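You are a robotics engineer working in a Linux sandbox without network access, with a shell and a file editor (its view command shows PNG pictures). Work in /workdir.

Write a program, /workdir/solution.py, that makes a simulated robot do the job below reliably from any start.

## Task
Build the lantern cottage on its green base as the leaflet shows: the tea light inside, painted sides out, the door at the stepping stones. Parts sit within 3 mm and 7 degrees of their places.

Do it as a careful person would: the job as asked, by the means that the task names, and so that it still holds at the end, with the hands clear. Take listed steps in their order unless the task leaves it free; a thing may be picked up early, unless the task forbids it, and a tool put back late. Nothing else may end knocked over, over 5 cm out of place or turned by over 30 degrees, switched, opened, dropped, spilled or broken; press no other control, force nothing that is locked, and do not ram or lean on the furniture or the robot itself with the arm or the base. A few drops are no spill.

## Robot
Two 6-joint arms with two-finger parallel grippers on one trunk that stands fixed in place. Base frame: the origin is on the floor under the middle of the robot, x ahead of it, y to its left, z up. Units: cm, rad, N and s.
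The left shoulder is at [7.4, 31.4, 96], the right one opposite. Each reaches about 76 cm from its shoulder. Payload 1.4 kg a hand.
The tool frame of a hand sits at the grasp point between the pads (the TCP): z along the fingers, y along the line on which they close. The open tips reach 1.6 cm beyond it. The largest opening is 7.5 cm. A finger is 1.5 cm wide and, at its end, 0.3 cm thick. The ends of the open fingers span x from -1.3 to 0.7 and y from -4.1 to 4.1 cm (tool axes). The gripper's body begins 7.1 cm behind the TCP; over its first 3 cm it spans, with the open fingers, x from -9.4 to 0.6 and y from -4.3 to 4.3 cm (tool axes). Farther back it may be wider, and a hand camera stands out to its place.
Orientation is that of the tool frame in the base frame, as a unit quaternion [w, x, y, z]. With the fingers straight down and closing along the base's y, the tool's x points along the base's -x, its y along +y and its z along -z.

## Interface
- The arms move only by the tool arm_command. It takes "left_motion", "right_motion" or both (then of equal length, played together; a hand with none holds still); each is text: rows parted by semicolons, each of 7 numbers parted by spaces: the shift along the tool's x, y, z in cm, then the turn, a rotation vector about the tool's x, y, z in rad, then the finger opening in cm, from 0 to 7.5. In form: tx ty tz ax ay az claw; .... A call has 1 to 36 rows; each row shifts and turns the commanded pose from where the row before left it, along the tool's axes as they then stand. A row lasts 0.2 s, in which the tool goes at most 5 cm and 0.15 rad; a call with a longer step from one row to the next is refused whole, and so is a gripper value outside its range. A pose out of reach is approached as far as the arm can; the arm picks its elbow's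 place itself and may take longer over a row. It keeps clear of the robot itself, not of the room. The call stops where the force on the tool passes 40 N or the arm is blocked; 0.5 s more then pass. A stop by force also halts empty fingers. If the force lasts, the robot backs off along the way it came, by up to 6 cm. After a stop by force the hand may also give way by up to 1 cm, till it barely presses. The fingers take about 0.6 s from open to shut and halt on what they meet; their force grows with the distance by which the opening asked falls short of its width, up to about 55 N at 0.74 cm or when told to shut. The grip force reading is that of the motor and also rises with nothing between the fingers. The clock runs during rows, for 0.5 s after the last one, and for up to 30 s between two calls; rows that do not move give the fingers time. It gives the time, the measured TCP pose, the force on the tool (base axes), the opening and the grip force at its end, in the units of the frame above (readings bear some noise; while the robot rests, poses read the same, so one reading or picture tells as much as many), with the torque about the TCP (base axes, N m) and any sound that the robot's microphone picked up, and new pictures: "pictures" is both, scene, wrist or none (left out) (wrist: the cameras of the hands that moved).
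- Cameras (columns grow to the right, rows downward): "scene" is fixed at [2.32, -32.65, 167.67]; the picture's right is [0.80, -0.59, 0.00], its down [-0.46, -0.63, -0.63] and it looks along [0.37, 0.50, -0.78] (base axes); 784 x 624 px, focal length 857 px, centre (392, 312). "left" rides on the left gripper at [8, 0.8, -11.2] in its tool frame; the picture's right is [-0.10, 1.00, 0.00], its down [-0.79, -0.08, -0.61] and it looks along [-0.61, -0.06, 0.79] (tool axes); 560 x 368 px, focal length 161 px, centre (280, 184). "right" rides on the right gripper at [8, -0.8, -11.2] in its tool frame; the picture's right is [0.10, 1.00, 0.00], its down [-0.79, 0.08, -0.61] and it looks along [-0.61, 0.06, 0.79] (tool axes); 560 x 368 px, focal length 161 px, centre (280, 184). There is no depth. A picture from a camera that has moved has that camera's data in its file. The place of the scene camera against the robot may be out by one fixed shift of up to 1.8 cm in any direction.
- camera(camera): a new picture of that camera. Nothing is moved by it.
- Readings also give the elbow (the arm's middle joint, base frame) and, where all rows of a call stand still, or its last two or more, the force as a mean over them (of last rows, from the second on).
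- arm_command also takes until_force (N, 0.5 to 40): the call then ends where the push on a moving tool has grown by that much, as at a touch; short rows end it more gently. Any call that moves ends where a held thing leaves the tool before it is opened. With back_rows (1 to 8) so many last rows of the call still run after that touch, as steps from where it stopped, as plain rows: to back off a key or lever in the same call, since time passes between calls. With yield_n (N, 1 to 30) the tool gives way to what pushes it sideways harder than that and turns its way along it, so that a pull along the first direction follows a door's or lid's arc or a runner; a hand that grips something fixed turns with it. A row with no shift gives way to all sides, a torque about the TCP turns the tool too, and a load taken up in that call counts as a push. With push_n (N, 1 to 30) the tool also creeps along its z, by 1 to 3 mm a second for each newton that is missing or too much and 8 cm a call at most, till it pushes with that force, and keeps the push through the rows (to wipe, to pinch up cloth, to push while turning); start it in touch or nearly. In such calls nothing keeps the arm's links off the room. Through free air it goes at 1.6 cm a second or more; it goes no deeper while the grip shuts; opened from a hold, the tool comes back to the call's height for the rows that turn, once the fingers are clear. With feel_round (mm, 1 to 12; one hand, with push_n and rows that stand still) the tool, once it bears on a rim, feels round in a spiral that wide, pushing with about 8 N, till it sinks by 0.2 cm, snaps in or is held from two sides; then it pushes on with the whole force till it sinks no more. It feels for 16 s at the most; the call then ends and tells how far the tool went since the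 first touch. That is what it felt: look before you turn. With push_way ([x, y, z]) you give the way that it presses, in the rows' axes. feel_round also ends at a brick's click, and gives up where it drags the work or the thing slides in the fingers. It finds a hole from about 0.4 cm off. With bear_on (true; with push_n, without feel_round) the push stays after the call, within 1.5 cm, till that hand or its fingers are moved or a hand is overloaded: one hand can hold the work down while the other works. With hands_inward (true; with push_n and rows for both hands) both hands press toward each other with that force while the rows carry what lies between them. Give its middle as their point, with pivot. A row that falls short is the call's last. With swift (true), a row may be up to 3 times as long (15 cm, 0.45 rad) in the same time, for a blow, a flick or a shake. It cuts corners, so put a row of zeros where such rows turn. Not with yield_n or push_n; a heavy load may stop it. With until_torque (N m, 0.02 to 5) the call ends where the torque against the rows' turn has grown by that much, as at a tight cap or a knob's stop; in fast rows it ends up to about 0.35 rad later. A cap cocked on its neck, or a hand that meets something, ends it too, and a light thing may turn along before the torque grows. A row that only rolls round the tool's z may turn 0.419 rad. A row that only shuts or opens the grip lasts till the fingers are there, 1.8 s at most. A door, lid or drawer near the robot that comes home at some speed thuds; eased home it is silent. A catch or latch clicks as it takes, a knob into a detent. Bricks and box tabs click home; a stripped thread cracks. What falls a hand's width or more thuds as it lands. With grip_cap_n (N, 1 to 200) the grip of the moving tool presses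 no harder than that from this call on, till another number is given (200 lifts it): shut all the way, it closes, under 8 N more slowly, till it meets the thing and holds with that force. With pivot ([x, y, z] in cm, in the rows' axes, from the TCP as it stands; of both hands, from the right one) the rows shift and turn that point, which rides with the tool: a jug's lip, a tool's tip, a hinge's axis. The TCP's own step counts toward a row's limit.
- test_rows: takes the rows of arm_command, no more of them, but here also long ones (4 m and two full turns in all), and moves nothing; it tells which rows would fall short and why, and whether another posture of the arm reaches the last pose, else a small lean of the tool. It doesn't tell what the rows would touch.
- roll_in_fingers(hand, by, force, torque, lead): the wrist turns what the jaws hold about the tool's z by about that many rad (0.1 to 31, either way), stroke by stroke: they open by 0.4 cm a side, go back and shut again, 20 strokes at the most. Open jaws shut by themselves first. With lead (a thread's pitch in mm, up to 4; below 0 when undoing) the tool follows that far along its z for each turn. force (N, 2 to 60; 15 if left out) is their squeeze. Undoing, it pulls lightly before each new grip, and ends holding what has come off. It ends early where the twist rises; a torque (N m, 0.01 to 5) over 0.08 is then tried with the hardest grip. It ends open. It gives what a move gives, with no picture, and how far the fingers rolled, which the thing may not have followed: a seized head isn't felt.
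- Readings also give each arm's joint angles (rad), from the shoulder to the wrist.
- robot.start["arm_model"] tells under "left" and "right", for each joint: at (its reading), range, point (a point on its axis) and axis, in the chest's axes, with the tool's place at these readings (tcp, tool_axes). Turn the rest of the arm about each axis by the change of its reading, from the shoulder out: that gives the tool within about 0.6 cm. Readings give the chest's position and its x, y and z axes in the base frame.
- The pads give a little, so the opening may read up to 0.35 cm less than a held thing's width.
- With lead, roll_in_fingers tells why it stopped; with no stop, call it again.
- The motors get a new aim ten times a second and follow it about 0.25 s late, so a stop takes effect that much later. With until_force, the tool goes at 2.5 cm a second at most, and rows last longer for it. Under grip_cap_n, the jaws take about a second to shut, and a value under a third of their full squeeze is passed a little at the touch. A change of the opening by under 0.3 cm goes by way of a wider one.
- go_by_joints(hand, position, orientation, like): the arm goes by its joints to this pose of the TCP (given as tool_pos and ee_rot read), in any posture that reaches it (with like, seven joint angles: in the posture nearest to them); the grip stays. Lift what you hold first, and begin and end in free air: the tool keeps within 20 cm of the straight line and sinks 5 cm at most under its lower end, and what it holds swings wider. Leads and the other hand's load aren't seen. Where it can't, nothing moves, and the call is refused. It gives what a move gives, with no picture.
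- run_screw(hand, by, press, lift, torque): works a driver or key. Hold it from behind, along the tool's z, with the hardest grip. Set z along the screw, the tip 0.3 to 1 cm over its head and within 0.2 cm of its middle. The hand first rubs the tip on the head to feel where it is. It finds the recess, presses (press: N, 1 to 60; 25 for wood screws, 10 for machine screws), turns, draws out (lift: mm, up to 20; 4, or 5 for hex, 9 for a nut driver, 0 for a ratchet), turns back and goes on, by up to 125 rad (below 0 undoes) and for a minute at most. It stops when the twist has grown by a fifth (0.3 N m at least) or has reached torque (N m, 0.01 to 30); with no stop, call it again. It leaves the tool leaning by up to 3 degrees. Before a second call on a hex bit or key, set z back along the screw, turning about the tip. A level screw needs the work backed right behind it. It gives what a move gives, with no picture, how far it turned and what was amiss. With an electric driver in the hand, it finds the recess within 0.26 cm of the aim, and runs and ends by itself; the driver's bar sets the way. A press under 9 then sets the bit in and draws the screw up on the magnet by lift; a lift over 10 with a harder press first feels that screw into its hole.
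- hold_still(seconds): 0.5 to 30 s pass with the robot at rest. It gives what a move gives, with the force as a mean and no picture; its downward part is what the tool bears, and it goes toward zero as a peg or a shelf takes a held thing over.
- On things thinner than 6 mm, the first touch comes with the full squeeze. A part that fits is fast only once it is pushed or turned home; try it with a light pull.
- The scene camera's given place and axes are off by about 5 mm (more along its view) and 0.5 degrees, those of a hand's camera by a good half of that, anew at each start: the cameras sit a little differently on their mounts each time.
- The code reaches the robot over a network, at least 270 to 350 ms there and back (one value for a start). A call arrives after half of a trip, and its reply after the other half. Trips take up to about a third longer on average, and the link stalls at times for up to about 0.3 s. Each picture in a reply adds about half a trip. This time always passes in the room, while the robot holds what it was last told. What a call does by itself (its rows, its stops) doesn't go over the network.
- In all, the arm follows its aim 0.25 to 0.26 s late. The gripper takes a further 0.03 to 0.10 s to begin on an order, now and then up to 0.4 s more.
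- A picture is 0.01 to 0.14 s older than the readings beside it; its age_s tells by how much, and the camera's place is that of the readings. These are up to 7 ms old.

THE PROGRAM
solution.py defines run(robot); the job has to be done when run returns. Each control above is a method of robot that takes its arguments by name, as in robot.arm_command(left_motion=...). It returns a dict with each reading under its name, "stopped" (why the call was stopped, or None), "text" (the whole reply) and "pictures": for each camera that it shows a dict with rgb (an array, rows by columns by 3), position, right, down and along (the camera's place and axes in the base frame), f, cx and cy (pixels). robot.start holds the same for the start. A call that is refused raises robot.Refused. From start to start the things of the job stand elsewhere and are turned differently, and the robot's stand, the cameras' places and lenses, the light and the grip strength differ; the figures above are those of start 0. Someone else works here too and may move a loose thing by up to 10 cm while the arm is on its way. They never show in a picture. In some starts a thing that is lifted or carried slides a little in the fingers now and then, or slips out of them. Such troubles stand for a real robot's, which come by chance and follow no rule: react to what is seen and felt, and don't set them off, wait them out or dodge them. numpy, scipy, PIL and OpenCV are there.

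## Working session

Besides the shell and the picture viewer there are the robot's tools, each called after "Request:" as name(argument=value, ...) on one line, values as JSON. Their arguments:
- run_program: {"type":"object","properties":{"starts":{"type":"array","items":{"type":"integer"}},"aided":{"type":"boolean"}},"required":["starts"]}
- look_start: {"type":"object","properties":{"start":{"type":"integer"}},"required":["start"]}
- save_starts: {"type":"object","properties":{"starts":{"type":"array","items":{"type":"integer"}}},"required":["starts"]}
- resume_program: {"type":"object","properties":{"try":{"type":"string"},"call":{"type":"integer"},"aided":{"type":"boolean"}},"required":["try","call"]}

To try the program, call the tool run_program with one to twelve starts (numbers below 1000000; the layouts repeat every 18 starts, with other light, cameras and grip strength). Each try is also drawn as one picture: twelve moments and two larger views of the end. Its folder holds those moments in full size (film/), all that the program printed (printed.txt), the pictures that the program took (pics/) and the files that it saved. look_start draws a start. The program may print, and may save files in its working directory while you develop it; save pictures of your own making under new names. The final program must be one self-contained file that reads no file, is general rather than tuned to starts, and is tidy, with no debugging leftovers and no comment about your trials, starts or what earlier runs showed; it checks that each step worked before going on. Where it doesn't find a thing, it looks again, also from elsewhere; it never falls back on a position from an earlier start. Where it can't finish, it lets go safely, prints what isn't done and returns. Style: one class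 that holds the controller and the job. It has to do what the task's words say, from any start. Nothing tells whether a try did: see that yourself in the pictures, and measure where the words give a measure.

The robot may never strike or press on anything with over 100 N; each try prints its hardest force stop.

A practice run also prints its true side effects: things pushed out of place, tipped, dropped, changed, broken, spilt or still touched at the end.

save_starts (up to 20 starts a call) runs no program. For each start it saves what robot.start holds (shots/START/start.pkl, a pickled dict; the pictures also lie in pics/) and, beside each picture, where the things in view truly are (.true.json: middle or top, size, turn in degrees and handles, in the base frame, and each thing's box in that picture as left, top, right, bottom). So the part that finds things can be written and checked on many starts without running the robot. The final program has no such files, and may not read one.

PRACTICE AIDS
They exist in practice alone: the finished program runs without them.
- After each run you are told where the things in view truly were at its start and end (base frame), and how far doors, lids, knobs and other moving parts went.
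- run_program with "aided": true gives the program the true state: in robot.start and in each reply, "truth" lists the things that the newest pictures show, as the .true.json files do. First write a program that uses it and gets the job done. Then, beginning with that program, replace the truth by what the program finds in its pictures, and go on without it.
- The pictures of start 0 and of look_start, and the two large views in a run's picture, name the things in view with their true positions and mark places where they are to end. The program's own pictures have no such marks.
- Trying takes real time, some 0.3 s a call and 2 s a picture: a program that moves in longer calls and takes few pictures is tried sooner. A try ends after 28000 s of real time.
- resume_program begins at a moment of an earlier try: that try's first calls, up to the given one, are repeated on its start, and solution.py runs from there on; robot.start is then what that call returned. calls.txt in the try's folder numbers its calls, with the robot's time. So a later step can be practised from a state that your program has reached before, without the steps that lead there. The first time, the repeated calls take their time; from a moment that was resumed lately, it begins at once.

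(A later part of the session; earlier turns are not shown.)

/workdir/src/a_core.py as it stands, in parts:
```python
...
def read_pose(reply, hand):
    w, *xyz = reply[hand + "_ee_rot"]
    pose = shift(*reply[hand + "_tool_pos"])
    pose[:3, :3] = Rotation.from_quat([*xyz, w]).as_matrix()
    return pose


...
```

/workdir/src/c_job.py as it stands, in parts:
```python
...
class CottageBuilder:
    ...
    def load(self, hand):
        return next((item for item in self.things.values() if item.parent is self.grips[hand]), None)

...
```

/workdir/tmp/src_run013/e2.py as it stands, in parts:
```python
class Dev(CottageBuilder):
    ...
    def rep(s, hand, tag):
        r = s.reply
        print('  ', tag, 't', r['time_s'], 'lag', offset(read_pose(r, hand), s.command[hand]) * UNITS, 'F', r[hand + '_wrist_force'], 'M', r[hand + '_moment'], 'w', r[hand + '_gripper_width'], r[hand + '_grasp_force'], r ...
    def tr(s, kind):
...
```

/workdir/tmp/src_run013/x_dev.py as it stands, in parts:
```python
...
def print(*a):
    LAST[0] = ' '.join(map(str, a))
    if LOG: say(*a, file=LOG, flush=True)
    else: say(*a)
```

```bash
cd /workdir; cat src/x_dev.py src/e5.py; cat tmp/v.py; cat tmp/rp.py
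```

```text
# ================================================================ development harness
import pickle, time, os, traceback, copy, sys
np.set_printoptions(precision=2, suppress=True, linewidth=220)
UNITS = np.array([1, 1, 1, 1 / DEG, 1 / DEG, 1 / DEG])


def true_things(tr):
    W = {}
    for t in tr:
        n = t['name'].replace('cottage ', '').replace('electric ', '').replace('slotted ', '')
        if n not in MODELS: continue
        T = shift(*t['centre'][:2], t['foot_top_z'][0]) @ turn('z', t['yaw'] * DEG)
        if n == 'base': T = T @ shift(-1.99, 1.19)
        W.setdefault(n, []).append(T)
    return W


class Tap:
    def __init__(s, robot):
        s.r = robot; s.start = robot.start; s.Refused = robot.Refused; s.log = [('start', {}, robot.start)]; s.truth = robot.start.get('truth')
    def __getattr__(s, name):
        def call(**kw):
            r = getattr(s.r, name)(**kw); s.log.append((name, kw, r))
            if r.get('truth'): s.truth = r['truth']
            if r.get('stopped'): print('   STOPPED', r['stopped'])
            for line in r['text'].split('\n'):
                if 'sound' in line or 'heard' in line or 'thud' in line or 'reach' in line or 'leant' in line: print('   TEXT', line)
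            return r
        return call


def draw(view, k=2):
    a = cv2.resize(view.image.astype(np.uint8), None, fx=k, fy=k, interpolation=cv2.INTER_CUBIC)
    m = edge_marks(view, [b.name for b in view.bodies[2:]], 2.5)
    if m is None: return a[:, :, ::-1]
    edge_errors(view, match_edges(view, m, 2.5), {}, .6)
    for u, h in zip(m.pixel, m.hit / m.weight):
        cv2.circle(a, tuple(np.round(((u + .5) * k - .5) * 16).astype(int).tolist()), 12, (0, 255, 255) if h > .5 else (255, 0, 0), -1, cv2.LINE_AA, 4)
    return a[:, :, ::-1]


def six(v): return '[' + ' '.join('%.2f' % x for x in v * UNITS) + ']'


def truth_of(tr, item):
    key = item.name.split()[-1] if 'wall' in item.name or 'stand' in item.name else item.name
    c = [t for t in tr or [] if key in t['name'] and 'foot_top_z' in t]
    return min(c, key=lambda t: size(np.array(t['centre']) - where(item)[:3, 3])) if c else None


def mid(item):
    P = carry(where(item), item.shape.points); return (P.min(0) + P.max(0)) / 2


class Dev(CottageBuilder):
    n = 0; current = None; save = True; stats = {}; snaps = []; repeats = 1
    def examine(s, views, wanted=None, crowded=False):
        memo = {id(x): x for x in [*MODELS.values(), *KINDS.values(), *WALL_KINDS, s.reply] + [v.image for v in views]}
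        if len(views) == 1:
            v = views[0]; st = {k: getattr(s, k) for k in ('things', 'tools', 'cameras', 'grips', 'errors', 'table', 'mounts', 'opening', 'margin', 'future')}
            s.snaps.append((s.n + 1, len(s.robot.log) - 1, copy.deepcopy((st, altered(v, image=None), wanted, crowded), memo)))
        t = time.process_time(); seen = super().examine(views, wanted, crowded)
        for v in views:
            s.n += 1
            if s.save: cv2.imwrite('look%03d.jpg' % s.n, draw(v))
        h = v.tool.name; ld = s.load(h); extra = ''
        if ld:
            extra = ' grip ' + six(between(np.eye(4), ld.parent.pose))
            T, B = truth_of(s.robot.truth, ld), truth_of(s.robot.truth, s.things['base'])
            if T and B:
                e = mid(ld) - T['centre'] - (carry(where(s.things['base']), np.array([[1.99, -1.19, 0]]))[0] - (*B['centre'][:2], 74))
                P = carry(where(ld), ld.shape.points)[:, 2]
                extra += ' err [%.2f %.2f %.2f %.2f]' % (*e @ v.tool.pose[:3, :3], np.ptp(P) - np.ptp(T['foot_top_z']))
            if s.current and s.current[0] is ld:
                w = s.current[1].way; R = inverse((where(w.carrier) if w.carrier else np.eye(4)) @ w.seat) @ where(ld); c = (carry(R, w.corner) - w.corner)[0]
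                c[:2] *= np.where(w.sides, w.sides, 1)
                extra += ' rel ' + six(np.r_[c, between(np.eye(4), R)[3:]])
        if h in s.aims: extra += ' lag ' + six(offset(v.tool.reading, s.aims[h]))
        print('  look', s.n, 'c%d' % (len(s.robot.log) - 1), 't%d' % s.reply['time_s'], 'surp', six(offset(v.tool.prior, v.tool.pose)) + extra,
              ', '.join('%s %d %.2f' % (k, x.length, x.share) for k, x in seen.items() if x.length > 10 and (x.share < .65 or (ld and k == ld.name) or len(views) > 1)),
              'LOST' * any(i.lost for i in s.things.values()), *[i.name for i in s.things.values() if i.lost], '%.1fs' % (time.process_time() - t))
        return seen
    def check_grip(s, part, views):
        g = part.parent; old = g.prior; fresh = g.cov[0, 0] > IN_FINGERS[0, 0] * 2; super().check_grip(part, views); d = between(old, g.prior)
        if size(d) > 1e-6: print('   fresh' if fresh else '   SLID', six(d))
        if size(d) > 1e-6 and not fresh: s.stat(part, '~')
    def stat(s, part, what): s.stats.setdefault(''.join(w[0] for w in part.name.split()).upper(), []).append(what)
    def find(s, item, views, *a, **k):
        old = where(item); best = super().find(item, views, *a, **k)
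        print('   find', item.name, a, k, 'none' if not best else 'merit %d at %s moved %s' % (best.merit, where(item)[:3, 3], six(offset(old, where(item)))))
        return best
    def follow(s, item, views):
        was = item.placed; ok = super().follow(item, views)
        if was != item.placed: print('   PLACED', item.name, item.placed, 'lost' * item.lost, six(between(item.kind.ways[0].seat, item.pose))); s.stat(item, '+' if item.placed else 'UNSEATED')
        return ok
    def plan(s, part):
        t = time.process_time(); p = super().plan(part)
        print(' plan', part.name, p.hand, '%.1f' % p.cost, 'way', p.way.index, 'give', between(np.eye(4), p.give)[3:] / DEG, 'grasp', p.grasp[:3, 3], p.grasp[:3, 2], '%.1fs' % (time.process_time() - t))
        return p
    def tr(s, part):
        t = truth_of(s.robot.truth, part)
        if t: print('   TRUTH', (t['centre'], t.get('yaw'), t.get('tilt'), t.get('foot_top_z')))
    def pick(s, part, plan):
        print('PICK', part.name, plan.hand, 'c%d' % (len(s.robot.log) - 1)); s.current = None
        super().pick(part, plan); print('   width', s.reply[plan.hand + '_gripper_width'])
    def place(s, part, plan):
        print('PLACE', part.name, plan.hand, 'way', plan.way.index, 'c%d' % (len(s.robot.log) - 1)); s.current = part, plan
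        super().place(part, plan)
        print('RESULT', part.name, 'held' if s.load(plan.hand) else ('seated' if part.placed else 'table' if not plan.way.carrier else 'NOT SEATED')); s.tr(part)
        if not plan.way.carrier: s.stat(part, 'T')
    def lead_in(s, hand, part, way):
        s.n0 = s.n; ok = super().lead_in(hand, part, way); print('   caught', ok, 'looks', s.n - s.n0)
        if not ok: s.stat(part, 'x')
        return ok
    def seat_of(s, part):
        ok = super().seat_of(part)
        if sys._getframe(1).f_code.co_name != 'settle': return ok
        print('   sunk', bool(ok)); s.tr(part); s.stat(part, 'ok' if ok else 'high'); part.oks = getattr(part, 'oks', 0) + bool(ok)
        if ok: part.failures = 0
        return ok if part.oks >= s.repeats else None
    def back_off(s):
        s.stats.setdefault('!', []).append(LAST[0][9:]); super().back_off()


def dev_run(robot):
    global LOG
    LOG = open('dev.txt', 'w'); tap = Tap(robot); t = time.time(); b = Dev(tap)
    try:
        b.build()
    except Exception:
        print(traceback.format_exc()); say(traceback.format_exc()[-300:])
    finally:
        say(LAST[0], ' | '.join(k + ' ' + ' '.join(v) for k, v in b.stats.items())[:500], 'wall %d cpu %d' % (time.time() - t, time.process_time()))
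        pickle.dump(tap.log, open('log.pkl', 'wb')); pickle.dump((b.snaps, MODELS), open('snaps.pkl', 'wb'))


LOG = None; LAST = ['']; say = print
def print(*a):
    LAST[0] = ' '.join(map(str, a))
    if LOG: say(*a, file=LOG, flush=True)
    else: say(*a)

run = dev_run
# compact view of dev.txt: v.py RUN FROM TO [fields]   fields: s(urp) g(rip) r(el) l(ag) v(isible) t(ruth) p(lan)
import sys,re
run,a,b=sys.argv[1],int(sys.argv[2]),int(sys.argv[3]); F=sys.argv[4] if len(sys.argv)>4 else 'rt'
n=0
def sh(m,k=1): return '['+' '.join(('%.2f'%float(x)).replace('0.','.',1) if i<3 and abs(float(x))<1 else '%.1f'%float(x) for i,x in enumerate(m.split()))+']'
for l in open(f'/workdir/runs/{run}/dev.txt'):
    l=l.rstrip()
    m=re.match(r'  look (\d+) c(\d+) t(\d+) (.*)',l)
    if m: n=int(m[1])
    if not a<=n<=b: continue
    l=l.replace("window gable","WG").replace("door gable","DG").replace("first wall","W1").replace("second wall","W2").replace("tea light","TL")
    if m:
        rest=re.match(r'  look (\d+) c(\d+) t(\d+) (.*)',l)[4]; o=f' {n} c{m[2]}'
        for k in ('surp','grip','err','rel','lag'):
            mm=re.search(k+r' \[([^\]]*)\]',rest)
            if mm:
                rest=rest.replace(mm[0],'')
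                if k[0] in F: o+=' '+k[0]+sh(mm[1])
        rest=re.sub(r' *[\d.]+s$','',rest).strip()
        if 'v' in F: o+=' '+rest.replace(' 0.',' .')
        elif 'LOST' in rest: o+=' '+rest[rest.index('LOST'):]
        if 'L' not in F and len(o)>12: print(o)
    elif 'TRUTH' in l:
        if 't' in F: print('  T',re.sub(r'[\[\],]','',l[9:]).replace('.0 ',' '))
    elif l.startswith(' plan'):
        if 'p' in F: print(l)
    else: print(l[:170])
"""replay perception over a logged run: rp.py [-s SRC] [-x 'python stmt'] RUN..."""
import sys,pickle,types,re,os,time
import numpy as np
args=sys.argv[1:]; src='/workdir/src'; extra=''; verbose=False
while args[0][0]=='-':
    if args[0]=='-s': src=args[1]; args=args[2:]
    elif args[0]=='-x': extra=args[1]; args=args[2:]
    elif args[0]=='-v': verbose=True; args=args[1:]
S=types.ModuleType('solution'); sys.modules['solution']=S
exec(compile(''.join(open(f'{src}/{f}.py').read() for f in ('a_core','b_vision','c_job'))+'\n'+extra,'sol','exec'),S.__dict__)
globals().update({k:v for k,v in vars(S).items() if not k.startswith('__')})
np.set_printoptions(precision=2,suppress=True,linewidth=200)
UN=np.array([1,1,1,1/DEG,1/DEG,1/DEG])
def truth_of(tr,item):
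    key=item.name.split()[-1] if 'wall' in item.name or 'stand' in item.name else item.name
    c=[t for t in tr or [] if key in t['name'] and 'foot_top_z' in t]
    return min(c,key=lambda t:size(np.array(t['centre'])-where(item)[:3,3])) if c else None
dev=open('/workdir/src/x_dev.py').read(); exec(dev[dev.index('def draw'):dev.index('def six')])
PICS=os.environ.get('PICS','').split()
class Fake:
    def camera(s,camera): return s.next
class B(S.CottageBuilder):
    def check_grip(s,part,views):
        s.dbg=[]; g=part.parent; old=g.prior; fresh=g.cov[0,0]>IN_FINGERS[0,0]*2; super().check_grip(part,views); d=between(old,g.prior)
        if (size(d)>1e-6 and not fresh) or size(d*(1,0,1,0,8,0))>0.3: s.ev.append('SLID%s %s'%('f'*int(fresh),(d*UN)[[0,2,4]]))
        if s.dbg:
            k=1+int(np.argmax([x[0] for x in s.dbg[1:]])); gain=s.dbg[k][0]-s.dbg[0][0]
            if gain>-2: s.ev.append('gain %.1f h%d votes %.1f>%.1f share %.2f>%.2f %s'%(gain,k,s.dbg[0][1],s.dbg[k][1],s.dbg[0][2],s.dbg[k][2],(s.dbg[k][3]*UN)[[0,2,4]] if gain<0 else ''))
    def find(s,item,views,*a,**k):
        old=where(item); best=super().find(item,views,*a,**k)
        s.ev.append('find %s %s'%(item.name,'none' if not best else (offset(old,where(item))*UN)[[0,1,2,5]])); return best
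    def follow(s,item,views):
        was=item.placed; ok=super().follow(item,views)
        if was!=item.placed: s.ev.append('PLACED %s %s %s %s'%(item.name,item.placed,'lost'*item.lost,between(item.kind.ways[0].seat,item.pose)*UN))
        return ok
def replay(run):
    log=pickle.load(open(f'/workdir/runs/{run}/log.pkl','rb')); snaps,_=pickle.load(open(f'/workdir/runs/{run}/snaps.pkl','rb'))
    robot=Fake(); robot.start=log[0][2]; b=B(robot); rows=[]; out=[]
    st=snaps[0][2][0]; b.table=st['table']
    for h in SIDE:
        b.errors[h]=list(st['errors'][h]); c=st['cameras'][h]; b.cameras[h].pose=c.pose; b.cameras[h].prior=c.prior
    def adopt(it,o,st):
        it.parent=None if not o.parent else b.grips[o.parent.name.split()[0]] if 'grip' in o.parent.name else b.things[o.parent.name]
        for k in ('pose','prior','cov','lost','known','placed'): setattr(it,k,getattr(o,k))
    for n,it in b.things.items(): adopt(it,st['things'][n],st)
    prev=None; base_truth=None
    for n,ci,(st,v,wanted,crowded) in snaps:
        hand=v.tool.name
        for name,it in b.things.items():
            o=st['things'][name]; og=bool(o.parent) and 'grip' in o.parent.name; ig=bool(it.parent) and 'grip' in it.parent.name
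            if 'wall' in name and 'stand' not in name: it.kind=WALL_KINDS[int(o.kind.ways[0].seat[0,3]>0)]
            if og and not ig:
                g=between(b.tools[hand].pose,where(it)@inverse(o.pose)); adopt(it,o,st)
                ok=size(g[3:])<4*DEG and size(g[:3])<0.8
                expect(it.parent,step(g*(1,0,1,0,1,0)) if ok else o.parent.prior,JUST_TAKEN)
            elif ig and not og:
                w=where(it); adopt(it,o,st)
        reply=next(r for nm,kw,r in log[ci::-1] if nm!='camera'); b.take(reply); robot.next=log[ci][2]; b.ev=[]
        vw=b.view(hand); seen=b.examine([vw],wanted and b.things[wanted.name],crowded)
        tag='%s_%d'%(run.split('start')[1],n)
        if tag in PICS: cv2.imwrite('/workdir/tmp/s%s.jpg'%tag,draw(vw))
        if PICS and n>=max([int(t.split('_')[1]) for t in PICS if t.split('_')[0]==tag.split('_')[0]]+[0]): break
        tr=log[ci][2].get('truth'); ld=b.load(hand); base=b.things['base']; base_truth=truth_of(tr,base) or base_truth; txt=''
        if ld and base_truth and truth_of(tr,ld):
            T=truth_of(tr,ld); Bt=shift(*base_truth['centre'][:2],74)@turn('z',base_truth['yaw']*DEG)@shift(-1.99,1.19)
            P=carry(where(ld),ld.shape.points)
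            c1=carry(where(ld),ld.shape.middle[None]); c2=(P.min(0)+P.max(0))[None]/2
            ct=carry(inverse(Bt),np.array([T['centre']]))[0]; e1,e2=(carry(inverse(where(base)),c)[0]-ct for c in (c1,c2))
            if size(ct[:2])<8: rows.append((run,n,ld.name,crowded,e1,e2,where(ld)[2,2])); txt='e %s'%e1
            else: txt='far %s'%(e1)
        if b.ev or verbose: out.append(f'{run} L{n} {ld.name if ld else ""} {txt} '+'; '.join(b.ev))
    return rows,out
if __name__=='__main__':
    from multiprocessing import Pool
    with Pool(2) as p: res=p.map(replay,args,1)
    rows=sum((r for r,_ in res),[])
    open('/workdir/tmp/rp_events.txt','w').write('\n'.join(sum((o for _,o in res),[]))+'\n')
    pickle.dump(rows,open('/workdir/tmp/rp_rows.pkl','wb'))
    for key in ('tea','window','wall','door','roof','chimney',''):
        e=np.array([r[4] for r in rows if key in r[2]])
        if len(e): print('%-8s n %3d mean %s rms %s p90 %.2f max %.2f'%(key,len(e),e.mean(0),np.sqrt((e**2).mean(0)),np.percentile(size(e),90),size(e).max()))
    ev=open('/workdir/tmp/rp_events.txt').read(); print({k:ev.count(k) for k in ('SLID','find','False','True')})
```

```bash
cd /workdir; grep -n "roof" runs/014_start10/dev.txt | cut -c1-200 | grep -v "  look" | head -50; echo; grep -n "find\|Setback" runs/014_start11/dev.txt | cut -c1-160 | head -40
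```

```text
8:   find roof () {} merit 94 at [41.93 37.97 73.84] moved [41.93 37.97 -0.16 -0.03 0.35 -61.88]
140: plan roof left 5.2 way None give [0. 0. 0.] grasp [0.   0.   7.95] [ 0.    0.17 -0.98] 0.6s
141:PICK roof left c157
148: plan roof left 5.2 way None give [0. 0. 0.] grasp [0.02 0.02 7.95] [ 0.    0.17 -0.99] 0.5s
149:PLACE roof left way None c166
155:RESULT roof table
157: plan roof left 0.2 way 0 give [0. 0. 0.] grasp [0.   0.   7.95] [-0.   -0.5  -0.87] 0.1s
158:PICK roof left c177
159:   find roof (13,) {} merit 82 at [35.79 42.6  74.05] moved [-8.08 3.57 0.05 0.30 -0.04 179.66]
161:Setback: the roof is not where it was.
162: plan roof left 5.2 way None give [0. 0. 0.] grasp [0.   0.   7.95] [ 0.    0.34 -0.94] 0.8s
163:PICK roof left c180
170: plan roof left 5.2 way None give [0. 0. 0.] grasp [-0.    0.03  7.89] [ 0.    0.34 -0.94] 0.4s
171:PLACE roof left way None c189
177:RESULT roof table
179: plan roof left 0.2 way 0 give [0. 0. 0.] grasp [0.   0.   7.95] [-0.   -0.5  -0.87] 0.1s
180:PICK roof left c201
187: plan roof left 0.0 way 0 give [0. 0. 0.] grasp [ 0.   -0.05  7.91] [-0.   -0.5  -0.87] 0.0s
188:PLACE roof left way 0 c211
197:RESULT roof seated

1:   find base () {} merit 77 at [49.47 19.08 74.29] moved [49.47 19.08 0.29 0.80 -0.30 -87.52]
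2:   find base () {} merit 99 at [49.87 19.94 74.36] moved [0.39 0.86 0.07 0.30 0.03 0.17]
3:   find base () {} merit 46 at [47.03 19.69 72.98] moved [-2.84 -0.25 -1.38 -1.29 2.02 4.71]
4:   find base () {} merit 123 at [47.61 19.01 72.95] moved [0.58 -0.68 -0.03 -0.56 -0.24 -0.42]
5:   find leaflet () {} merit 61 at [70.42 20.63 73.69] moved [70.42 20.63 -0.31 -0.87 0.79 -93.77]
6:   find window gable's stand () {} merit 205 at [49.65 -2.29 73.95] moved [49.65 -2.29 -0.05 0.13 0.13 -106.10]
7:   find door gable's stand () {} merit 182 at [50.17 35.48 74.01] moved [50.17 35.48 0.01 0.01 0.13 -101.71]
8:   find roof () {} merit 99 at [32.77 36.96 74.01] moved [32.77 36.96 0.01 0.18 0.03 -15.08]
9:   find tea light () {} merit 22 at [27.6  22.25 74.02] moved [27.60 22.25 0.02 0.48 -0.18 -0.63]
10:   find chimney () {} merit 14 at [36.51  1.99 73.97] moved [36.51 1.99 -0.03 0.00 -0.03 36.50]
14:   find roof (13,) {} none
41:Setback: the window gable is not where it was.
48:   find window gable's stand (13,) {} none
113:Setback: the first wall is not where it was.
119:Setback: the first wall is not where it was.
125:Setback: the first wall is not where it was.
132:Setback: the first wall is not where it was.
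138:Setback: the first wall is not where it was.
144:Setback: the first wall is not where it was.
150:Setback: the first wall is not where it was.
157:Setback: the first wall is not where it was.
164:Setback: the first wall is not where it was.
170:Setback: the first wall is not where it was.
176:Setback: the first wall is not where it was.
183:Setback: the first wall is not where it was.
189:Setback: the first wall is not where it was.
195:Setback: the first wall is not where it was.
```

```bash
cd /workdir; grep -h "find.*(13,).*merit" runs/01[0-4]*/dev.txt | cut -c4-120 | head -40; python tmp/v.py 014_start11 60 82 svp
```

```text
find roof (13,) {} merit 108 at [44.46 52.25 74.17] moved [-1.39 0.41 0.17 1.06 0.04 -119.04]
find chimney (13,) {} merit 16 at [59.07  8.68 73.79] moved [-3.14 9.02 -0.20 0.03 -0.48 9.38]
find base (13,) {} merit 112 at [49.3  19.47 74.67] moved [-0.06 0.01 0.67 -0.65 -1.73 -0.43]
find chimney (13,) {} merit 12 at [35.05  1.05 74.  ] moved [-0.05 -0.03 0.00 -1.08 0.54 -3.53]
find base (13,) {} merit 187 at [45.94 13.33 74.61] moved [0.28 -0.08 0.61 0.16 -1.26 -0.30]
find base (13,) {} merit 10 at [52.92 12.14 74.5 ] moved [6.69 0.87 0.50 0.03 0.49 -0.63]
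find window gable's stand (13,) {} merit 1 at [52.96 -3.44 74.  ] moved [-0.07 0.09 0.00 0.00 -0.00 -1.01]
find window gable's stand (13,) {} merit 1 at [52.84 -3.42 74.  ] moved [-0.01 0.01 0.00 0.01 -0.00 -0.08]
find base (13,) {} merit 7 at [52.94 11.83 74.32] moved [0.10 -0.23 0.30 9.78 -0.40 -3.12]
find base (13,) {} merit 132 at [52.77 11.91 74.  ] moved [0.00 0.03 -0.01 0.17 0.00 0.02]
find base (13,) {} merit 128 at [52.83 11.87 74.02] moved [0.02 0.14 0.01 0.44 -0.04 0.04]
find base (13,) {} merit 120 at [52.84 11.88 74.  ] moved [0.00 0.05 -0.01 0.19 -0.03 -0.01]
find base (13,) {} merit 125 at [52.85 11.85 74.05] moved [0.02 0.15 0.04 0.32 -0.14 -0.04]
find base (13,) {} merit 138 at [52.87 11.91 74.01] moved [0.01 0.04 0.00 0.14 -0.05 0.03]
find base (13,) {} merit 126 at [52.9  11.84 74.05] moved [0.03 0.20 0.04 0.48 -0.20 -0.05]
find base (13,) {} merit 123 at [52.89 11.88 74.06] moved [0.03 0.16 0.06 0.29 -0.21 -0.09]
find base (13,) {} merit 116 at [52.88 11.88 74.07] moved [0.03 0.18 0.07 0.28 -0.26 -0.08]
find base (13,) {} merit 60 at [52.65 12.92 73.59] moved [-0.16 1.28 -0.41 6.06 0.27 -1.43]
find base (13,) {} merit 113 at [52.7  12.04 73.73] moved [-0.04 0.29 -0.28 2.38 0.19 -0.14]
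find base (13,) {} merit 57 at [52.7  12.91 73.72] moved [-0.10 1.30 -0.29 5.35 0.12 -1.20]
find base (13,) {} merit 131 at [52.81 12.36 73.89] moved [0.01 0.11 -0.12 1.03 -0.09 0.00]
find base (13,) {} merit 107 at [52.94 11.87 74.1 ] moved [0.04 0.16 0.10 0.08 -0.30 -0.13]
find base (13,) {} merit 140 at [47.94  2.53 74.35] moved [-0.02 0.08 0.34 0.11 -0.52 -0.72]
find base (13,) {} merit 185 at [47.62  1.64 74.05] moved [-0.17 0.04 0.06 0.21 1.26 -0.90]
find base (13,) {} merit 88 at [43.63 13.47 74.63] moved [-0.08 0.31 0.62 -0.98 1.61 0.06]
find base (13,) {} merit 122 at [44.06 13.37 73.73] moved [-0.40 -0.45 -0.27 -1.32 0.83 -2.03]
find roof (13,) {} merit 84 at [44.01 54.33 74.44] moved [-0.99 1.33 0.44 0.15 0.35 1.48]
find base (13,) {} merit 30 at [55.6   4.77 74.21] moved [-0.42 0.97 0.22 -0.38 1.47 1.54]
find base (13,) {} merit 165 at [55.95  4.13 73.93] moved [-0.13 -0.02 -0.07 -0.23 1.25 -0.59]
find base (13,) {} merit 42 at [56.11  4.2  74.  ] moved [0.12 -0.09 -0.00 0.13 0.76 -0.53]
find base (13,) {} merit 4 at [54.31 -3.13 74.2 ] moved [0.22 0.16 0.20 -0.35 -0.73 1.36]
find base (13,) {} merit 22 at [54.47 -3.52 74.19] moved [0.16 -0.15 0.19 -1.38 -0.81 0.48]
find base (13,) {} merit 38 at [54.49 -3.53 74.17] moved [0.10 -0.14 0.17 -1.33 -0.85 -0.10]
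find base (13,) {} merit 28 at [54.46 -3.53 74.16] moved [0.13 -0.15 0.16 -1.25 -0.77 0.20]
find base (13,) {} merit 98 at [53.22 -4.51 75.56] moved [-1.02 -1.10 1.56 -1.51 0.17 -1.55]
find window gable's stand (13,) {} merit 12 at [ 56.39 -23.63  74.05] moved [-0.48 -1.13 0.05 -0.84 -0.07 176.93]
find base (13,) {} merit 103 at [45.48 11.58 74.4 ] moved [-0.35 -0.61 0.38 -2.66 -0.01 0.34]
find base (13,) {} merit 146 at [45.72 12.03 74.  ] moved [-0.00 -0.07 -0.01 -0.45 0.01 -0.04]
find roof (13,) {} merit 81 at [47.23 43.82 73.94] moved [-1.03 -0.96 -0.06 0.30 -0.06 -165.36]
find door gable (13,) {} merit 2 at [34.16  0.75 73.96] moved [-0.02 -0.16 -0.04 0.21 0.13 179.95]
 60 c140 s[.02 .01 -.01 0.0 0.1 0.0] LOST roof
 plan W1 left 6.8 way 0 give [14.  0.  0.] grasp [0.  0.  4.9] [ 0.77  0.   -0.64] 0.1s
PICK W1 left c140
 61 c142 s[-.03 -.03 .03 -0.1 -0.1 -0.0] W1 138 .65 LOST roof
 62 c144 s[.02 .08 -.01 0.0 -0.0 0.2] base 55 .54, W1 47 .46 LOST roof
 63 c146 s[.01 .02 -.04 0.0 -0.1 0.1] LOST W1 roof
Setback: the W1 is not where it was.
 64 c148 s[.01 .02 -.03 0.0 -0.0 0.0] LOST roof
 plan W1 left 6.7 way 0 give [14.  0.  0.] grasp [0.  0.  4.9] [ 0.77  0.   -0.64] 0.1s
PICK W1 left c148
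 65 c150 s[.01 -.00 .02 0.0 0.1 0.0] LOST roof
 66 c152 s[-.08 -.07 .01 -0.0 0.1 0.1] base 55 .53 LOST W1 roof
Setback: the W1 is not where it was.
 67 c154 s[-.02 -.02 .02 -0.1 0.0 0.1] LOST roof
 plan W1 left 6.8 way 0 give [14.  0.  0.] grasp [0.  0.  4.9] [ 0.77  0.   -0.64] 0.2s
PICK W1 left c154
 68 c156 s[.03 .04 .02 0.1 -0.1 -0.0] LOST roof
 69 c158 s[-.03 -.06 -.04 0.1 0.1 -0.1] base 58 .51 LOST W1 roof
Setback: the W1 is not where it was.
 70 c160 s[-.00 -.00 -.02 -0.0 0.0 0.1] LOST roof
 plan W1 left 6.8 way 0 give [14.  0.  0.] grasp [0.  0.  4.9] [ 0.77  0.   -0.64] 0.1s
PICK W1 left c160
 71 c162 s[.03 .03 .02 0.1 -0.0 -0.1] LOST roof
 72 c164 s[-.03 -.04 .01 0.0 0.0 -0.1] base 43 .63 LOST W1 roof
Setback: the W1 is not where it was.
 73 c166 s[-.01 -.01 .01 -0.0 0.0 0.0] LOST roof
 plan W1 left 6.8 way 0 give [14.  0.  0.] grasp [0.  0.  4.9] [ 0.77  0.   -0.64] 0.1s
PICK W1 left c166
 74 c168 s[.03 .03 -.05 0.1 -0.0 -0.0] LOST roof
 75 c170 s[-.03 -.04 -.01 -0.0 0.0 -0.0] base 42 .63, W1 59 .45 LOST roof
 76 c172 s[.05 .10 -.08 0.1 -0.1 0.1] LOST W1 roof
Setback: the W1 is not where it was.
 77 c174 s[.01 -.01 -.01 0.1 0.1 0.0] LOST roof
 plan W1 left 6.8 way 0 give [14.  0.  0.] grasp [0.  0.  4.9] [ 0.77  0.   -0.64] 0.1s
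PICK W1 left c174
 78 c176 s[-.01 -.01 .01 -0.0 -0.0 -0.0] LOST roof
 79 c178 s[-.04 -.09 .03 -0.0 0.0 -0.1] W1 62 .49 LOST roof
 80 c180 s[.03 .11 -.05 0.0 -0.0 0.2] LOST W1 roof
Setback: the W1 is not where it was.
 81 c182 s[-.01 -.02 -.01 -0.0 0.1 0.0] LOST roof
 plan W1 left 6.8 way 0 give [14.  0.  0.] grasp [0.  0.  4.9] [ 0.77  0.   -0.64] 0.2s
PICK W1 left c182
 82 c184 s[.00 .01 .03 0.0 -0.0 0.0] LOST roof
```

```bash
cd /workdir; sed -n 155,162p runs/014_start10/dev.txt | cut -c1-250; python tmp/v.py 014_start11 5 30 svpt | cut -c1-200
```

```text
RESULT roof table
   TRUTH ([44.1, 38.9, 78.5], -163.0, 0, [74.0, 82.9])
 plan roof left 0.2 way 0 give [0. 0. 0.] grasp [0.   0.   7.95] [-0.   -0.5  -0.87] 0.1s
PICK roof left c177
   find roof (13,) {} merit 82 at [35.79 42.6  74.05] moved [-8.08 3.57 0.05 0.30 -0.04 179.66]
  look 76 c180 t380 surp [-0.02 0.00 -0.02 -0.03 -0.19 0.01] lag [0.07 0.13 0.16 -0.14 -0.17 0.34]   1.6s
Setback: the roof is not where it was.
 plan roof left 5.2 way None give [0. 0. 0.] grasp [0.   0.   7.95] [ 0.    0.34 -0.94] 0.8s
 5 c13 s[-.01 .11 .05 0.3 -0.1 0.2] LOST roof
 6 c15 s[-.02 .03 .02 -0.0 0.0 0.0] leaflet 57 .64 LOST roof
 7 c17 s[-.03 -.01 .02 -0.0 0.0 0.1] leaflet 54 .59 LOST roof
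   fresh [0.02 0.00 0.04 0.00 0.45 0.00]
 8 c20 s[.01 .01 -.07 -0.1 -0.1 -0.1] TL 59 .81 LOST roof
   width 3.56
 plan TL left 2.1 way 1 give [0. 0. 0.] grasp [-0.04  0.09  2.72] [ 0. -0. -1.] 0.0s
PLACE TL left way 1 c20
 9 c22 s[-.14 -.02 -.07 -0.0 -0.1 -0.0] TL 56 .84 LOST roof
 10 c24 s[.03 .11 .00 0.1 -0.1 0.1] TL 55 .83 LOST roof
 11 c26 s[-.02 .01 -.01 0.1 0.1 -0.0] TL 50 .74 LOST roof
 12 c28 s[.01 -.01 -.05 -0.0 0.0 0.0] TL 57 .75 LOST roof
 13 c30 s[-.01 -.04 .02 -0.0 0.0 -0.1] TL 54 .75 LOST roof
 14 c32 s[.00 .00 -.02 0.0 0.1 0.0] WG 63 .63, TL 57 .77 LOST roof
 15 c34 s[.01 .04 .04 0.0 -0.0 0.1] TL 50 .70 LOST roof
   caught True looks 1
 16 c37 s[-.10 -.07 -.02 0.2 0.3 -0.2] TL 39 .76 LOST roof
   sunk True
  T (49.3 19.8 77.1 159 1 75.2 79.0)
 17 c40 s[-.03 .08 -.03 -0.0 0.2 -0.0] LOST roof
RESULT TL seated
  T (49.3 19.8 77 159 0 75.2 78.9)
 plan WG left 6.8 way 4 give [14.  0.  0.] grasp [0.  0.  7.2] [ 0.34  0.   -0.94] 0.2s
PICK WG left c40
 18 c42 s[-.11 .10 -.35 0.4 -0.0 -0.4] WG 89 .65 LOST roof
 19 c44 s[.10 .09 -.02 0.2 -0.1 -0.1] LOST roof
Setback: the WG is not where it was.
 20 c46 s[-.16 -.15 -.10 0.0 -0.0 0.0] LOST roof
 plan WG right 7.1 way None give [0. 0. 0.] grasp [0.  0.  7.2] [-0.87  0.   -0.5 ] 1.9s
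PICK WG right c46
 21 c49 s[.09 -.48 -.11 -0.5 0.6 0.1] DG's stand 10 .55 LOST roof
 22 c51 s[-.06 -.04 -.06 -0.1 -0.1 -0.1] LOST roof
 23 c53 s[-.02 -.00 .04 -0.0 -0.1 -0.0] LOST roof
   find WG's stand (13,) {} none
   fresh [-0.10 0.00 0.07 0.00 -0.52 0.00]
 24 c56 s[-.01 -.06 -.06 -0.1 0.1 0.1] base 124 .42, WG 65 .61, DG's stand 15 .49 LOST WG's stand roof
   width 1.16
 plan WG right 5.3 way None give [0. 0. 0.] grasp [-0.08 -0.02  7.11] [-0.86 -0.   -0.52] 0.8s
PLACE WG right way None c56
   SLID [0.28 0.00 0.24 0.00 0.19 0.00]
 25 c58 s[-.04 -.06 -.20 -1.1 0.1 -0.0] WG 73 .76 LOST WG's stand roof
 26 c60 s[.00 -.00 .08 0.1 -0.1 0.0] leaflet 32 .53, WG 73 .75 LOST WG's stand roof
 27 c62 s[-.05 .00 -.02 -0.0 -0.0 0.1] leaflet 23 .50, WG 73 .73 LOST WG's stand roof
 28 c64 s[-.01 -.02 .03 0.0 -0.1 -0.1] leaflet 22 .50, WG 74 .69 LOST WG's stand roof
 29 c67 s[.04 -.04 -.05 -0.0 -0.0 -0.3] leaflet 22 .50 LOST WG's stand roof
RESULT WG table
  T (32.5 20.6 79.3 -112 0 74 84.6)
 plan WG left 0.3 way 9 give [0. 0. 0.] grasp [0.  0.  8.3] [-0.5   0.   -0.87] 0.5s
PICK WG left c67
 30 c71 s[.41 .11 .09 0.2 -0.4 -0.3] W2 18 .65 LOST roof
```

```bash
cd /workdir; cat dev/mont.py; python dev/mont.py tmp/m.jpg 2 0.7 runs/014_start11/look061.jpg runs/014_start11/look062.jpg runs/014_start11/look063.jpg runs/014_start11/look024.jpg
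```

```text
import sys,cv2,numpy as np
out=sys.argv[1];cols=int(sys.argv[2]);sc=float(sys.argv[3]);ims=[]
box=None
fs=sys.argv[4:]
if fs[0].startswith('box='): box=list(map(int,fs[0][4:].split(',')));fs=fs[1:]
for f in fs:
    a=cv2.imread(f)
    if box: a=a[box[1]:box[3],box[0]:box[2]]
    a=cv2.resize(a,None,fx=sc,fy=sc,interpolation=cv2.INTER_CUBIC if sc>1 else cv2.INTER_AREA);cv2.putText(a,f.split('/')[-1],(5,18),0,.6,(0,255,255),2);ims.append(a)
h=max(a.shape[0] for a in ims);w=max(a.shape[1] for a in ims)
ims=[np.pad(a,((0,h-a.shape[0]),(0,w-a.shape[1]),(0,0))) for a in ims]
while len(ims)%cols: ims.append(ims[0]*0)
cv2.imwrite(out,np.vstack([np.hstack(ims[i:i+cols]) for i in range(0,len(ims),cols)]))
```

View /workdir/tmp/m.jpg

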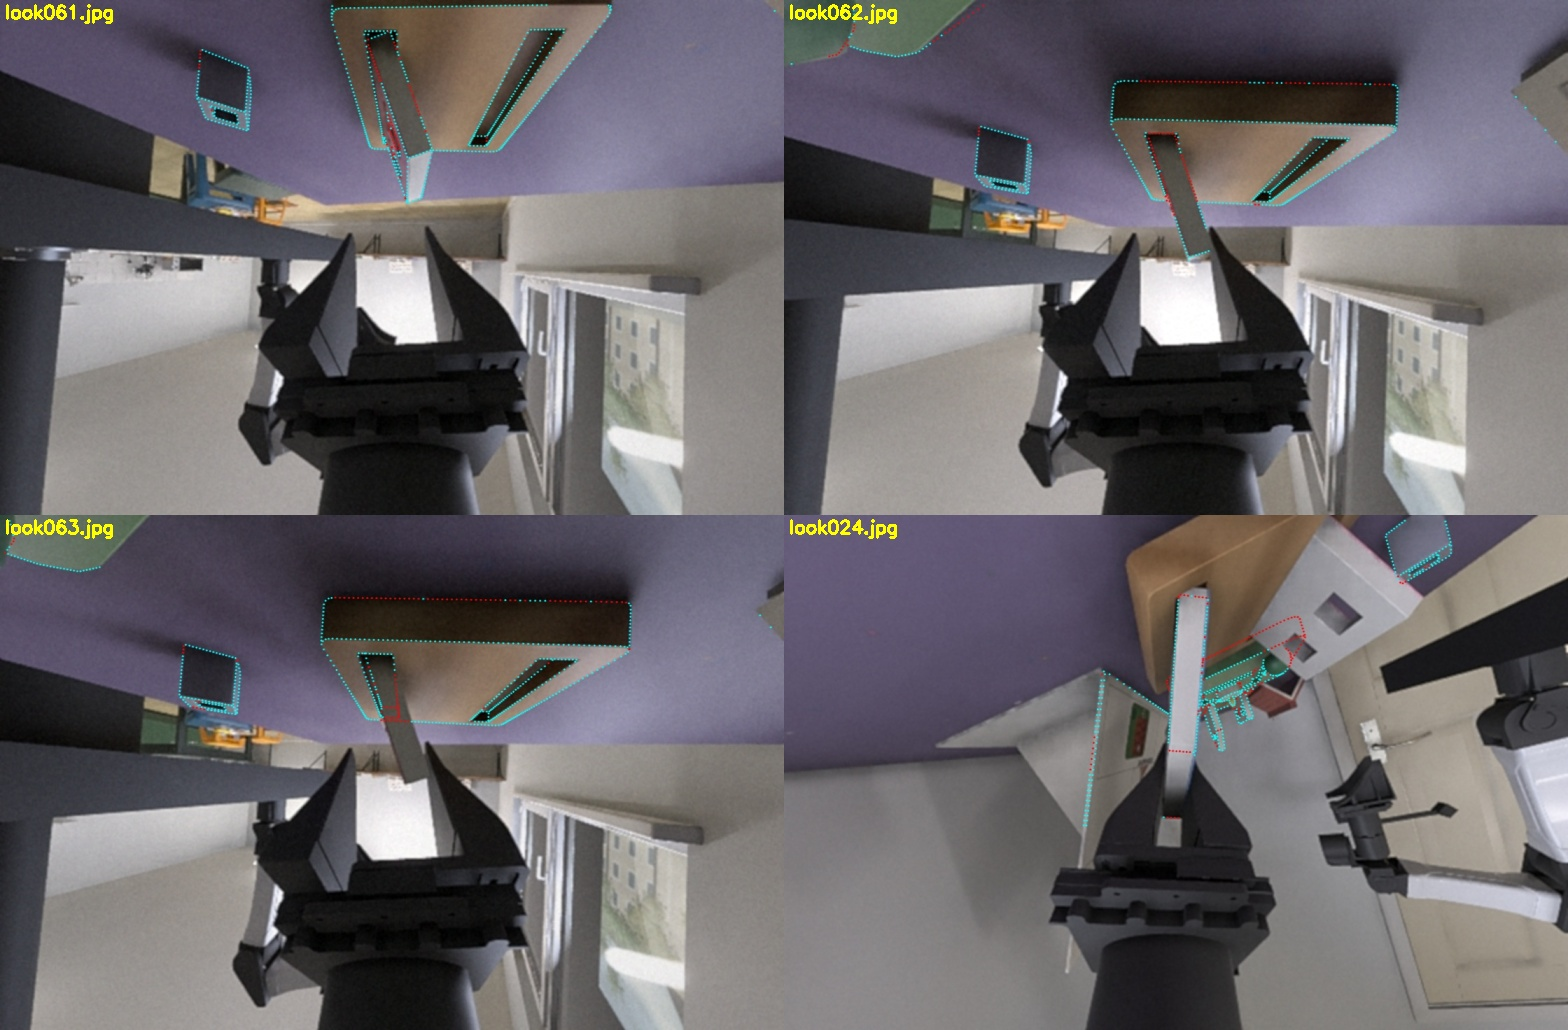

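```bash
cd /workdir; cat > tmp/tt.py <<'E'
# tt.py RUN FROMCALL TOCALL key...
import sys,pickle
log=pickle.load(open(f'/workdir/runs/{sys.argv[1]}/log.pkl','rb'))
for i in range(int(sys.argv[2]),int(sys.argv[3])+1):
    nm,kw,r=log[i]
    if nm=='camera':
        print(i,' | '.join('%s %s y%s t%s z%s'%(t['name'].split()[-1],t['centre'],t.get('yaw'),t.get('tilt'),t.get('foot_top_z')) for t in r.get('truth') or [] if any(k in t['name'] for k in sys.argv[4:])).replace(',',''))
    else:
        h='left' if 'left_motion' in kw else 'right'
        print(i,h[0],len(kw.get(h+'_motion','').split(';')),'rows',r[h+'_tool_pos'],'w',r[h+'_gripper_width'],'F',r[h+'_wrist_force'],r['stopped'] or '')
E
python tmp/tt.py 014_start11 52 60 stand window; python dev/mont.py tmp/m.jpg 2 0.6 runs/014_start11/look021.jpg runs/014_start11/look023.jpg runs/014_start11/look025.jpg runs/014_start11/look019.jpg
```

```text
52 r 3 rows [55.6, -3.44, 81.41] w 4.48 F [-3.8, -1.7, -0.4] 
53 gable [54.6 -3.9 79.8] y-106.0 t23 z[74.7 84.9] | stand [49.5 -2.2 74.8] y-106.0 t0 z[74.0 75.6] | stand [50.1 35.6 74.8] y-102.0 t0 z[74.0 75.6]
54 r 1 rows [55.71, -3.4, 81.4] w 1.16 F [-0.5, -0.3, 0.6] 
55 r 6 rows [55.53, -3.74, 83.59] w 1.16 F [1.8, 1.2, -2.5] 
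56 gable [54.3 -4.2 81.8] y-107.0 t24 z[76.6 87.1] | stand [49.4 -2.5 75.9] y-107.0 t10 z[74.0 77.8] | stand [50.1 35.6 74.8] y-102.0 t0 z[74.0 75.6]
57 r 26 rows [33.1, 21.01, 84.41] w 1.16 F [1.3, 3.3, -2.2] 
58 gable [32.4 20.4 82.2] y-112.0 t1 z[76.8 87.6] | stand [50.1 35.6 74.8] y-102.0 t0 z[74.0 75.6] | stand [49.4 -2.6 74.8] y-108.0 t0 z[74.0 75.6]
59 r 2 rows [33.05, 21.32, 82.89] w 1.16 F [1.6, -0.1, -0.3] 
60 gable [32.5 20.7 80.8] y-112.0 t3 z[75.3 86.4] | stand [50.1 35.6 74.8] y-102.0 t0 z[74.0 75.6] | stand [49.4 -2.6 74.8] y-108.0 t0 z[74.0 75.6]
```

View /workdir/tmp/m.jpg

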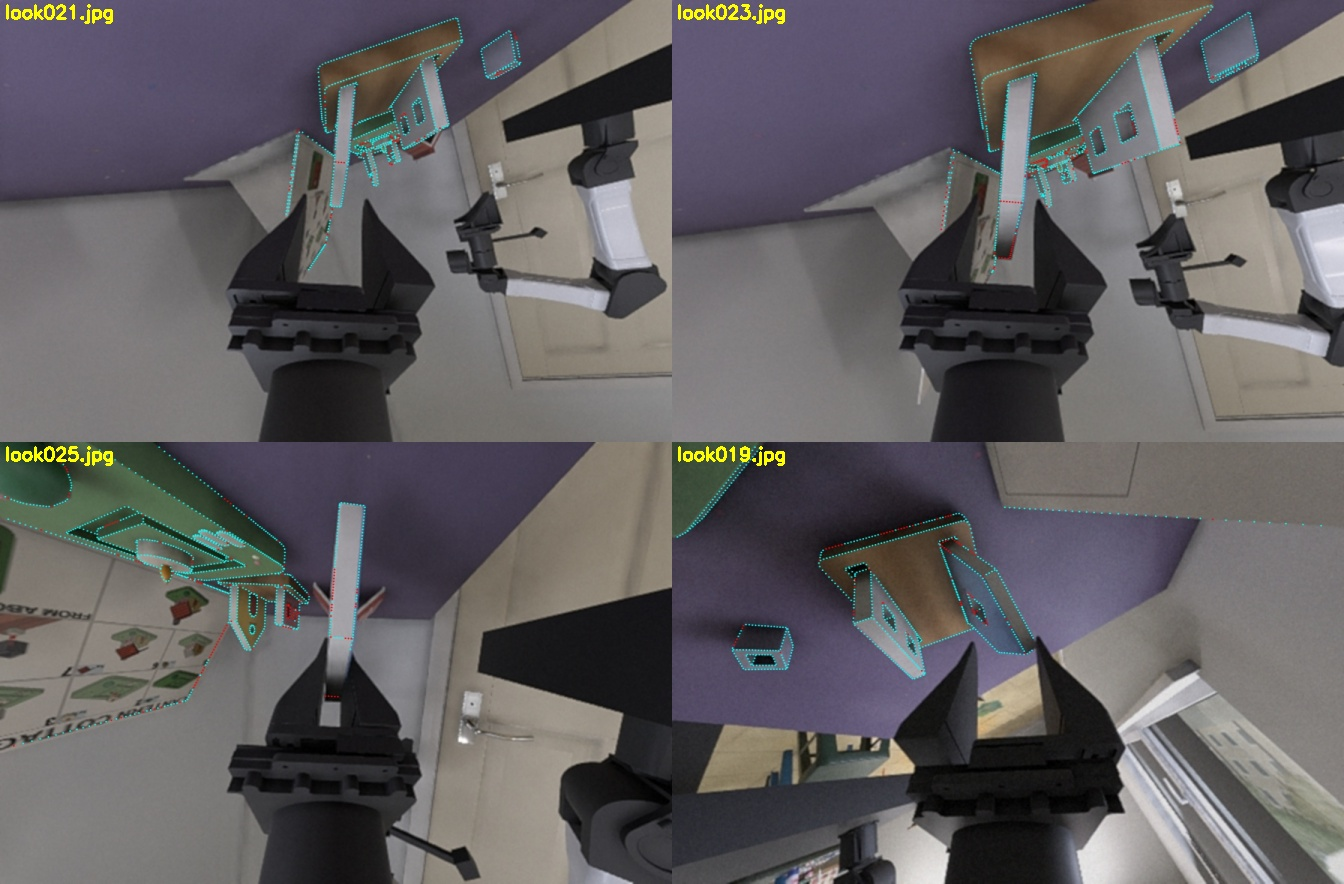

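```bash
cd /workdir; python tmp/v.py 014_start17 17 40 gerlp | cut -c1-210; grep -h "give" runs/014*/dev.txt runs/013*/dev.txt | grep -o "plan [a-z ]* \|give \[[^]]*\]" | paste - - | sed 's/ left//; s/ right//; s/first //; s/second //' | tr -s ' ' | sort | uniq -c | sort -k3 | grep -v "\[0. 0. 0.\]"
```

```text
 17 c47 l[.11 -.09 -.19 -0.1 0.1 0.1]
   fresh [-0.04 0.00 -0.05 0.00 0.36 0.00]
 18 c50 g[.15 .01 -.13 -0.2 0.3 0.5] e[-1.7 -.35 -1.3 0.1] l[.12 .25 .70 0.3 -1.0 0.2]
   width 1.16
 plan WG right 0.0 way 0 give [0. 0. 0.] grasp [-0.19  0.01  7.27] [-0.87  0.   -0.49] 0.0s
PLACE WG right way 0 c50
 19 c52 g[.14 .01 -.14 -0.2 0.4 0.5] e[-1.5 -.30 -1.4 -0.2] r[-2.0 -.84 3.0 10.0 -4.8 1.6] l[.14 .21 .59 0.8 -0.2 0.3]
 20 c54 g[.12 .01 -.14 -0.2 0.6 0.5] e[-1.7 -.33 -1.4 0.1] r[-.35 -1.4 2.9 11.3 -2.2 2.0] l[-.33 -.41 -.88 -1.5 1.1 -0.3]
 21 c56 g[.15 .01 -.13 -0.2 0.4 0.4] e[-1.6 -.30 -1.3 0.0] r[-.33 -1.4 2.9 11.5 -1.6 1.9] l[-.34 -.29 -.85 -1.5 1.2 -0.1]
 22 c58 g[.15 .01 -.13 -0.2 0.3 0.4] e[-1.7 -.31 -1.3 0.0] r[-.37 -1.4 2.9 11.5 -1.8 2.0] l[-.17 -.44 -.85 -1.6 1.3 -0.5]
 23 c60 g[.14 .01 -.14 -0.1 0.4 0.4] e[-1.7 -.28 -1.3 0.1] r[-.39 -1.4 2.9 11.2 -1.9 1.6] l[-.21 -.35 -.90 -1.5 0.9 -0.1]
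 24 c62 g[.14 .01 -.14 -0.1 0.3 0.3] e[-1.7 -.28 -1.3 0.1] r[-.29 -1.4 2.9 11.6 -1.4 1.4] l[-.51 -.18 -1.6 -2.1 1.3 0.1]
Setback: the right hand doesn't get to its aim.
 plan WG right 0.0 way 3 give [0. 0. 0.] grasp [-0.19  0.01  7.25] [-0.87  0.   -0.49] 0.1s
PLACE WG right way 3 c62
 25 c64 g[.16 .01 -.13 -0.1 0.3 0.3] e[-1.4 -.08 -1.4 -0.3] r[-2.6 -2.7 2.4 -13.0 -6.4 -2.5] l[.90 1.1 1.6 3.0 -2.6 0.7]
 26 c66 g[.16 .01 -.13 -0.1 0.3 0.3] e[-1.4 .04 -1.4 -0.3] r[-2.0 -2.8 .88 -14.2 -5.6 -1.7] l[1.2 .91 .99 2.5 -3.8 -0.1]
 27 c68 g[.15 .01 -.13 -0.1 0.3 0.3] e[-1.4 .03 -1.4 -0.3] r[-1.8 -2.7 1.0 -14.2 -5.4 -1.6] l[1.2 .67 .85 2.2 -3.8 -0.3]
 28 c70 g[.15 .01 -.12 -0.1 0.2 0.3] e[-1.4 .04 -1.4 -0.3] r[-1.6 -2.7 1.0 -14.2 -5.4 -1.8] l[1.2 .64 .86 2.2 -3.9 -0.1]
 29 c72 g[.16 .00 -.13 -0.1 0.3 0.3] e[-1.5 .02 -1.4 -0.3] r[-1.6 -2.7 1.0 -14.6 -5.5 -1.9] l[1.1 .54 .83 2.2 -4.2 0.1]
Setback: the right hand doesn't get to its aim.
 30 c74 g[.16 .01 -.12 -0.1 0.2 0.3] e[-1.4 -.04 -1.4 -0.3] r[-1.1 -2.1 3.9 -14.7 -5.3 -2.3] l[-.48 -.54 .10 -0.1 -0.4 0.3]
 plan WG right 0.0 way 6 give [0. 0. 0.] grasp [-0.19  0.01  7.28] [-0.87  0.   -0.5 ] 0.1s
PLACE WG right way 6 c74
 31 c76 g[.16 .00 -.12 -0.1 0.3 0.2] e[-1.7 -.17 -1.1 -0.4] r[-1.2 -1.3 3.7 10.1 2.4 -2.6] l[-.28 -.07 .29 0.6 0.2 1.0]
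 32 c78 g[.15 .00 -.13 -0.1 0.3 0.2] e[-1.7 -.14 -1.0 -0.7] r[-1.4 -1.6 3.0 11.8 4.9 -1.9] l[-.44 -.41 -1.2 -1.7 1.5 0.0]
 33 c80 g[.13 .00 -.14 -0.1 0.4 0.2] e[-1.7 -.12 -1.0 -0.7] r[-1.4 -1.6 3.0 12.0 4.9 -1.7] l[-.19 -.52 -1.2 -1.7 1.8 -0.4]
 34 c82 g[.12 .00 -.16 -0.1 0.5 0.2] e[-1.8 -.11 -1.1 -0.7] r[-1.4 -1.6 3.1 12.1 5.0 -1.8] l[-.41 -.26 -1.2 -1.8 1.7 -0.0]
 35 c84 g[.13 .00 -.14 -0.1 0.4 0.2] e[-1.8 -.12 -1.0 -0.7] r[-1.4 -1.6 3.1 12.0 5.0 -1.8] l[-.37 -.33 -1.3 -1.7 1.8 -0.1]
Setback: the right hand doesn't get to its aim.
 plan WG right 0.0 way 9 give [0. 0. 0.] grasp [-0.19  0.    7.24] [-0.87  0.   -0.49] 0.1s
PLACE WG right way 9 c84
 36 c86 g[.14 .00 -.13 -0.0 0.3 0.1] e[-1.8 .16 -1.2 -0.3] r[.03 -2.2 3.2 -11.9 1.4 0.7] l[.51 .95 1.1 2.2 -1.7 0.7]
 37 c88 g[.15 .00 -.13 -0.1 0.3 0.2] e[-1.7 .17 -1.3 -0.3] r[-.05 -2.7 1.2 -14.2 1.5 1.9] l[1.2 .68 .94 2.2 -3.7 -0.3]
 38 c90 g[.14 .00 -.14 -0.1 0.4 0.2] e[-1.7 .17 -1.2 -0.3] r[-.16 -2.6 1.4 -14.3 1.5 1.6] l[1.1 .59 .77 2.1 -3.9 -0.1]
 39 c92 g[.14 .00 -.13 -0.1 0.4 0.2] e[-1.8 .12 -1.2 -0.4] r[-.39 -2.6 1.5 -14.4 1.8 1.2] l[1.0 .41 .61 1.9 -4.1 0.2]
 40 c94 g[.16 .00 -.12 -0.1 0.2 0.2] e[-1.7 .13 -1.2 -0.4] r[-.55 -2.5 1.7 -14.4 2.1 1.2] l[.92 .29 .41 1.7 -4.1 0.2]
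Setback: the right hand doesn't get to its aim.
      1 plan chimney 	give [ 0. 0. -12.]
      2 plan chimney 	give [ 0. 0. -24.]
      3 plan chimney 	give [ 0. 0. 10.]
      1 plan chimney 	give [ 0. 0. 12.]
      1 plan door gable 	give [10. 0. 0.]
     10 plan door gable 	give [5. 0. 0.]
      1 plan roof 	give [ -1.18 8.95 -14.97]
      1 plan roof 	give [ 0. 0. -15.]
      2 plan wall 	give [10. 0. 0.]
     18 plan wall 	give [14. 0. 0.]
     10 plan wall 	give [5. 0. 0.]
      5 plan window gable 	give [10. 0. 0.]
      2 plan window gable 	give [14. 0. 0.]
      9 plan window gable 	give [5. 0. 0.]
```

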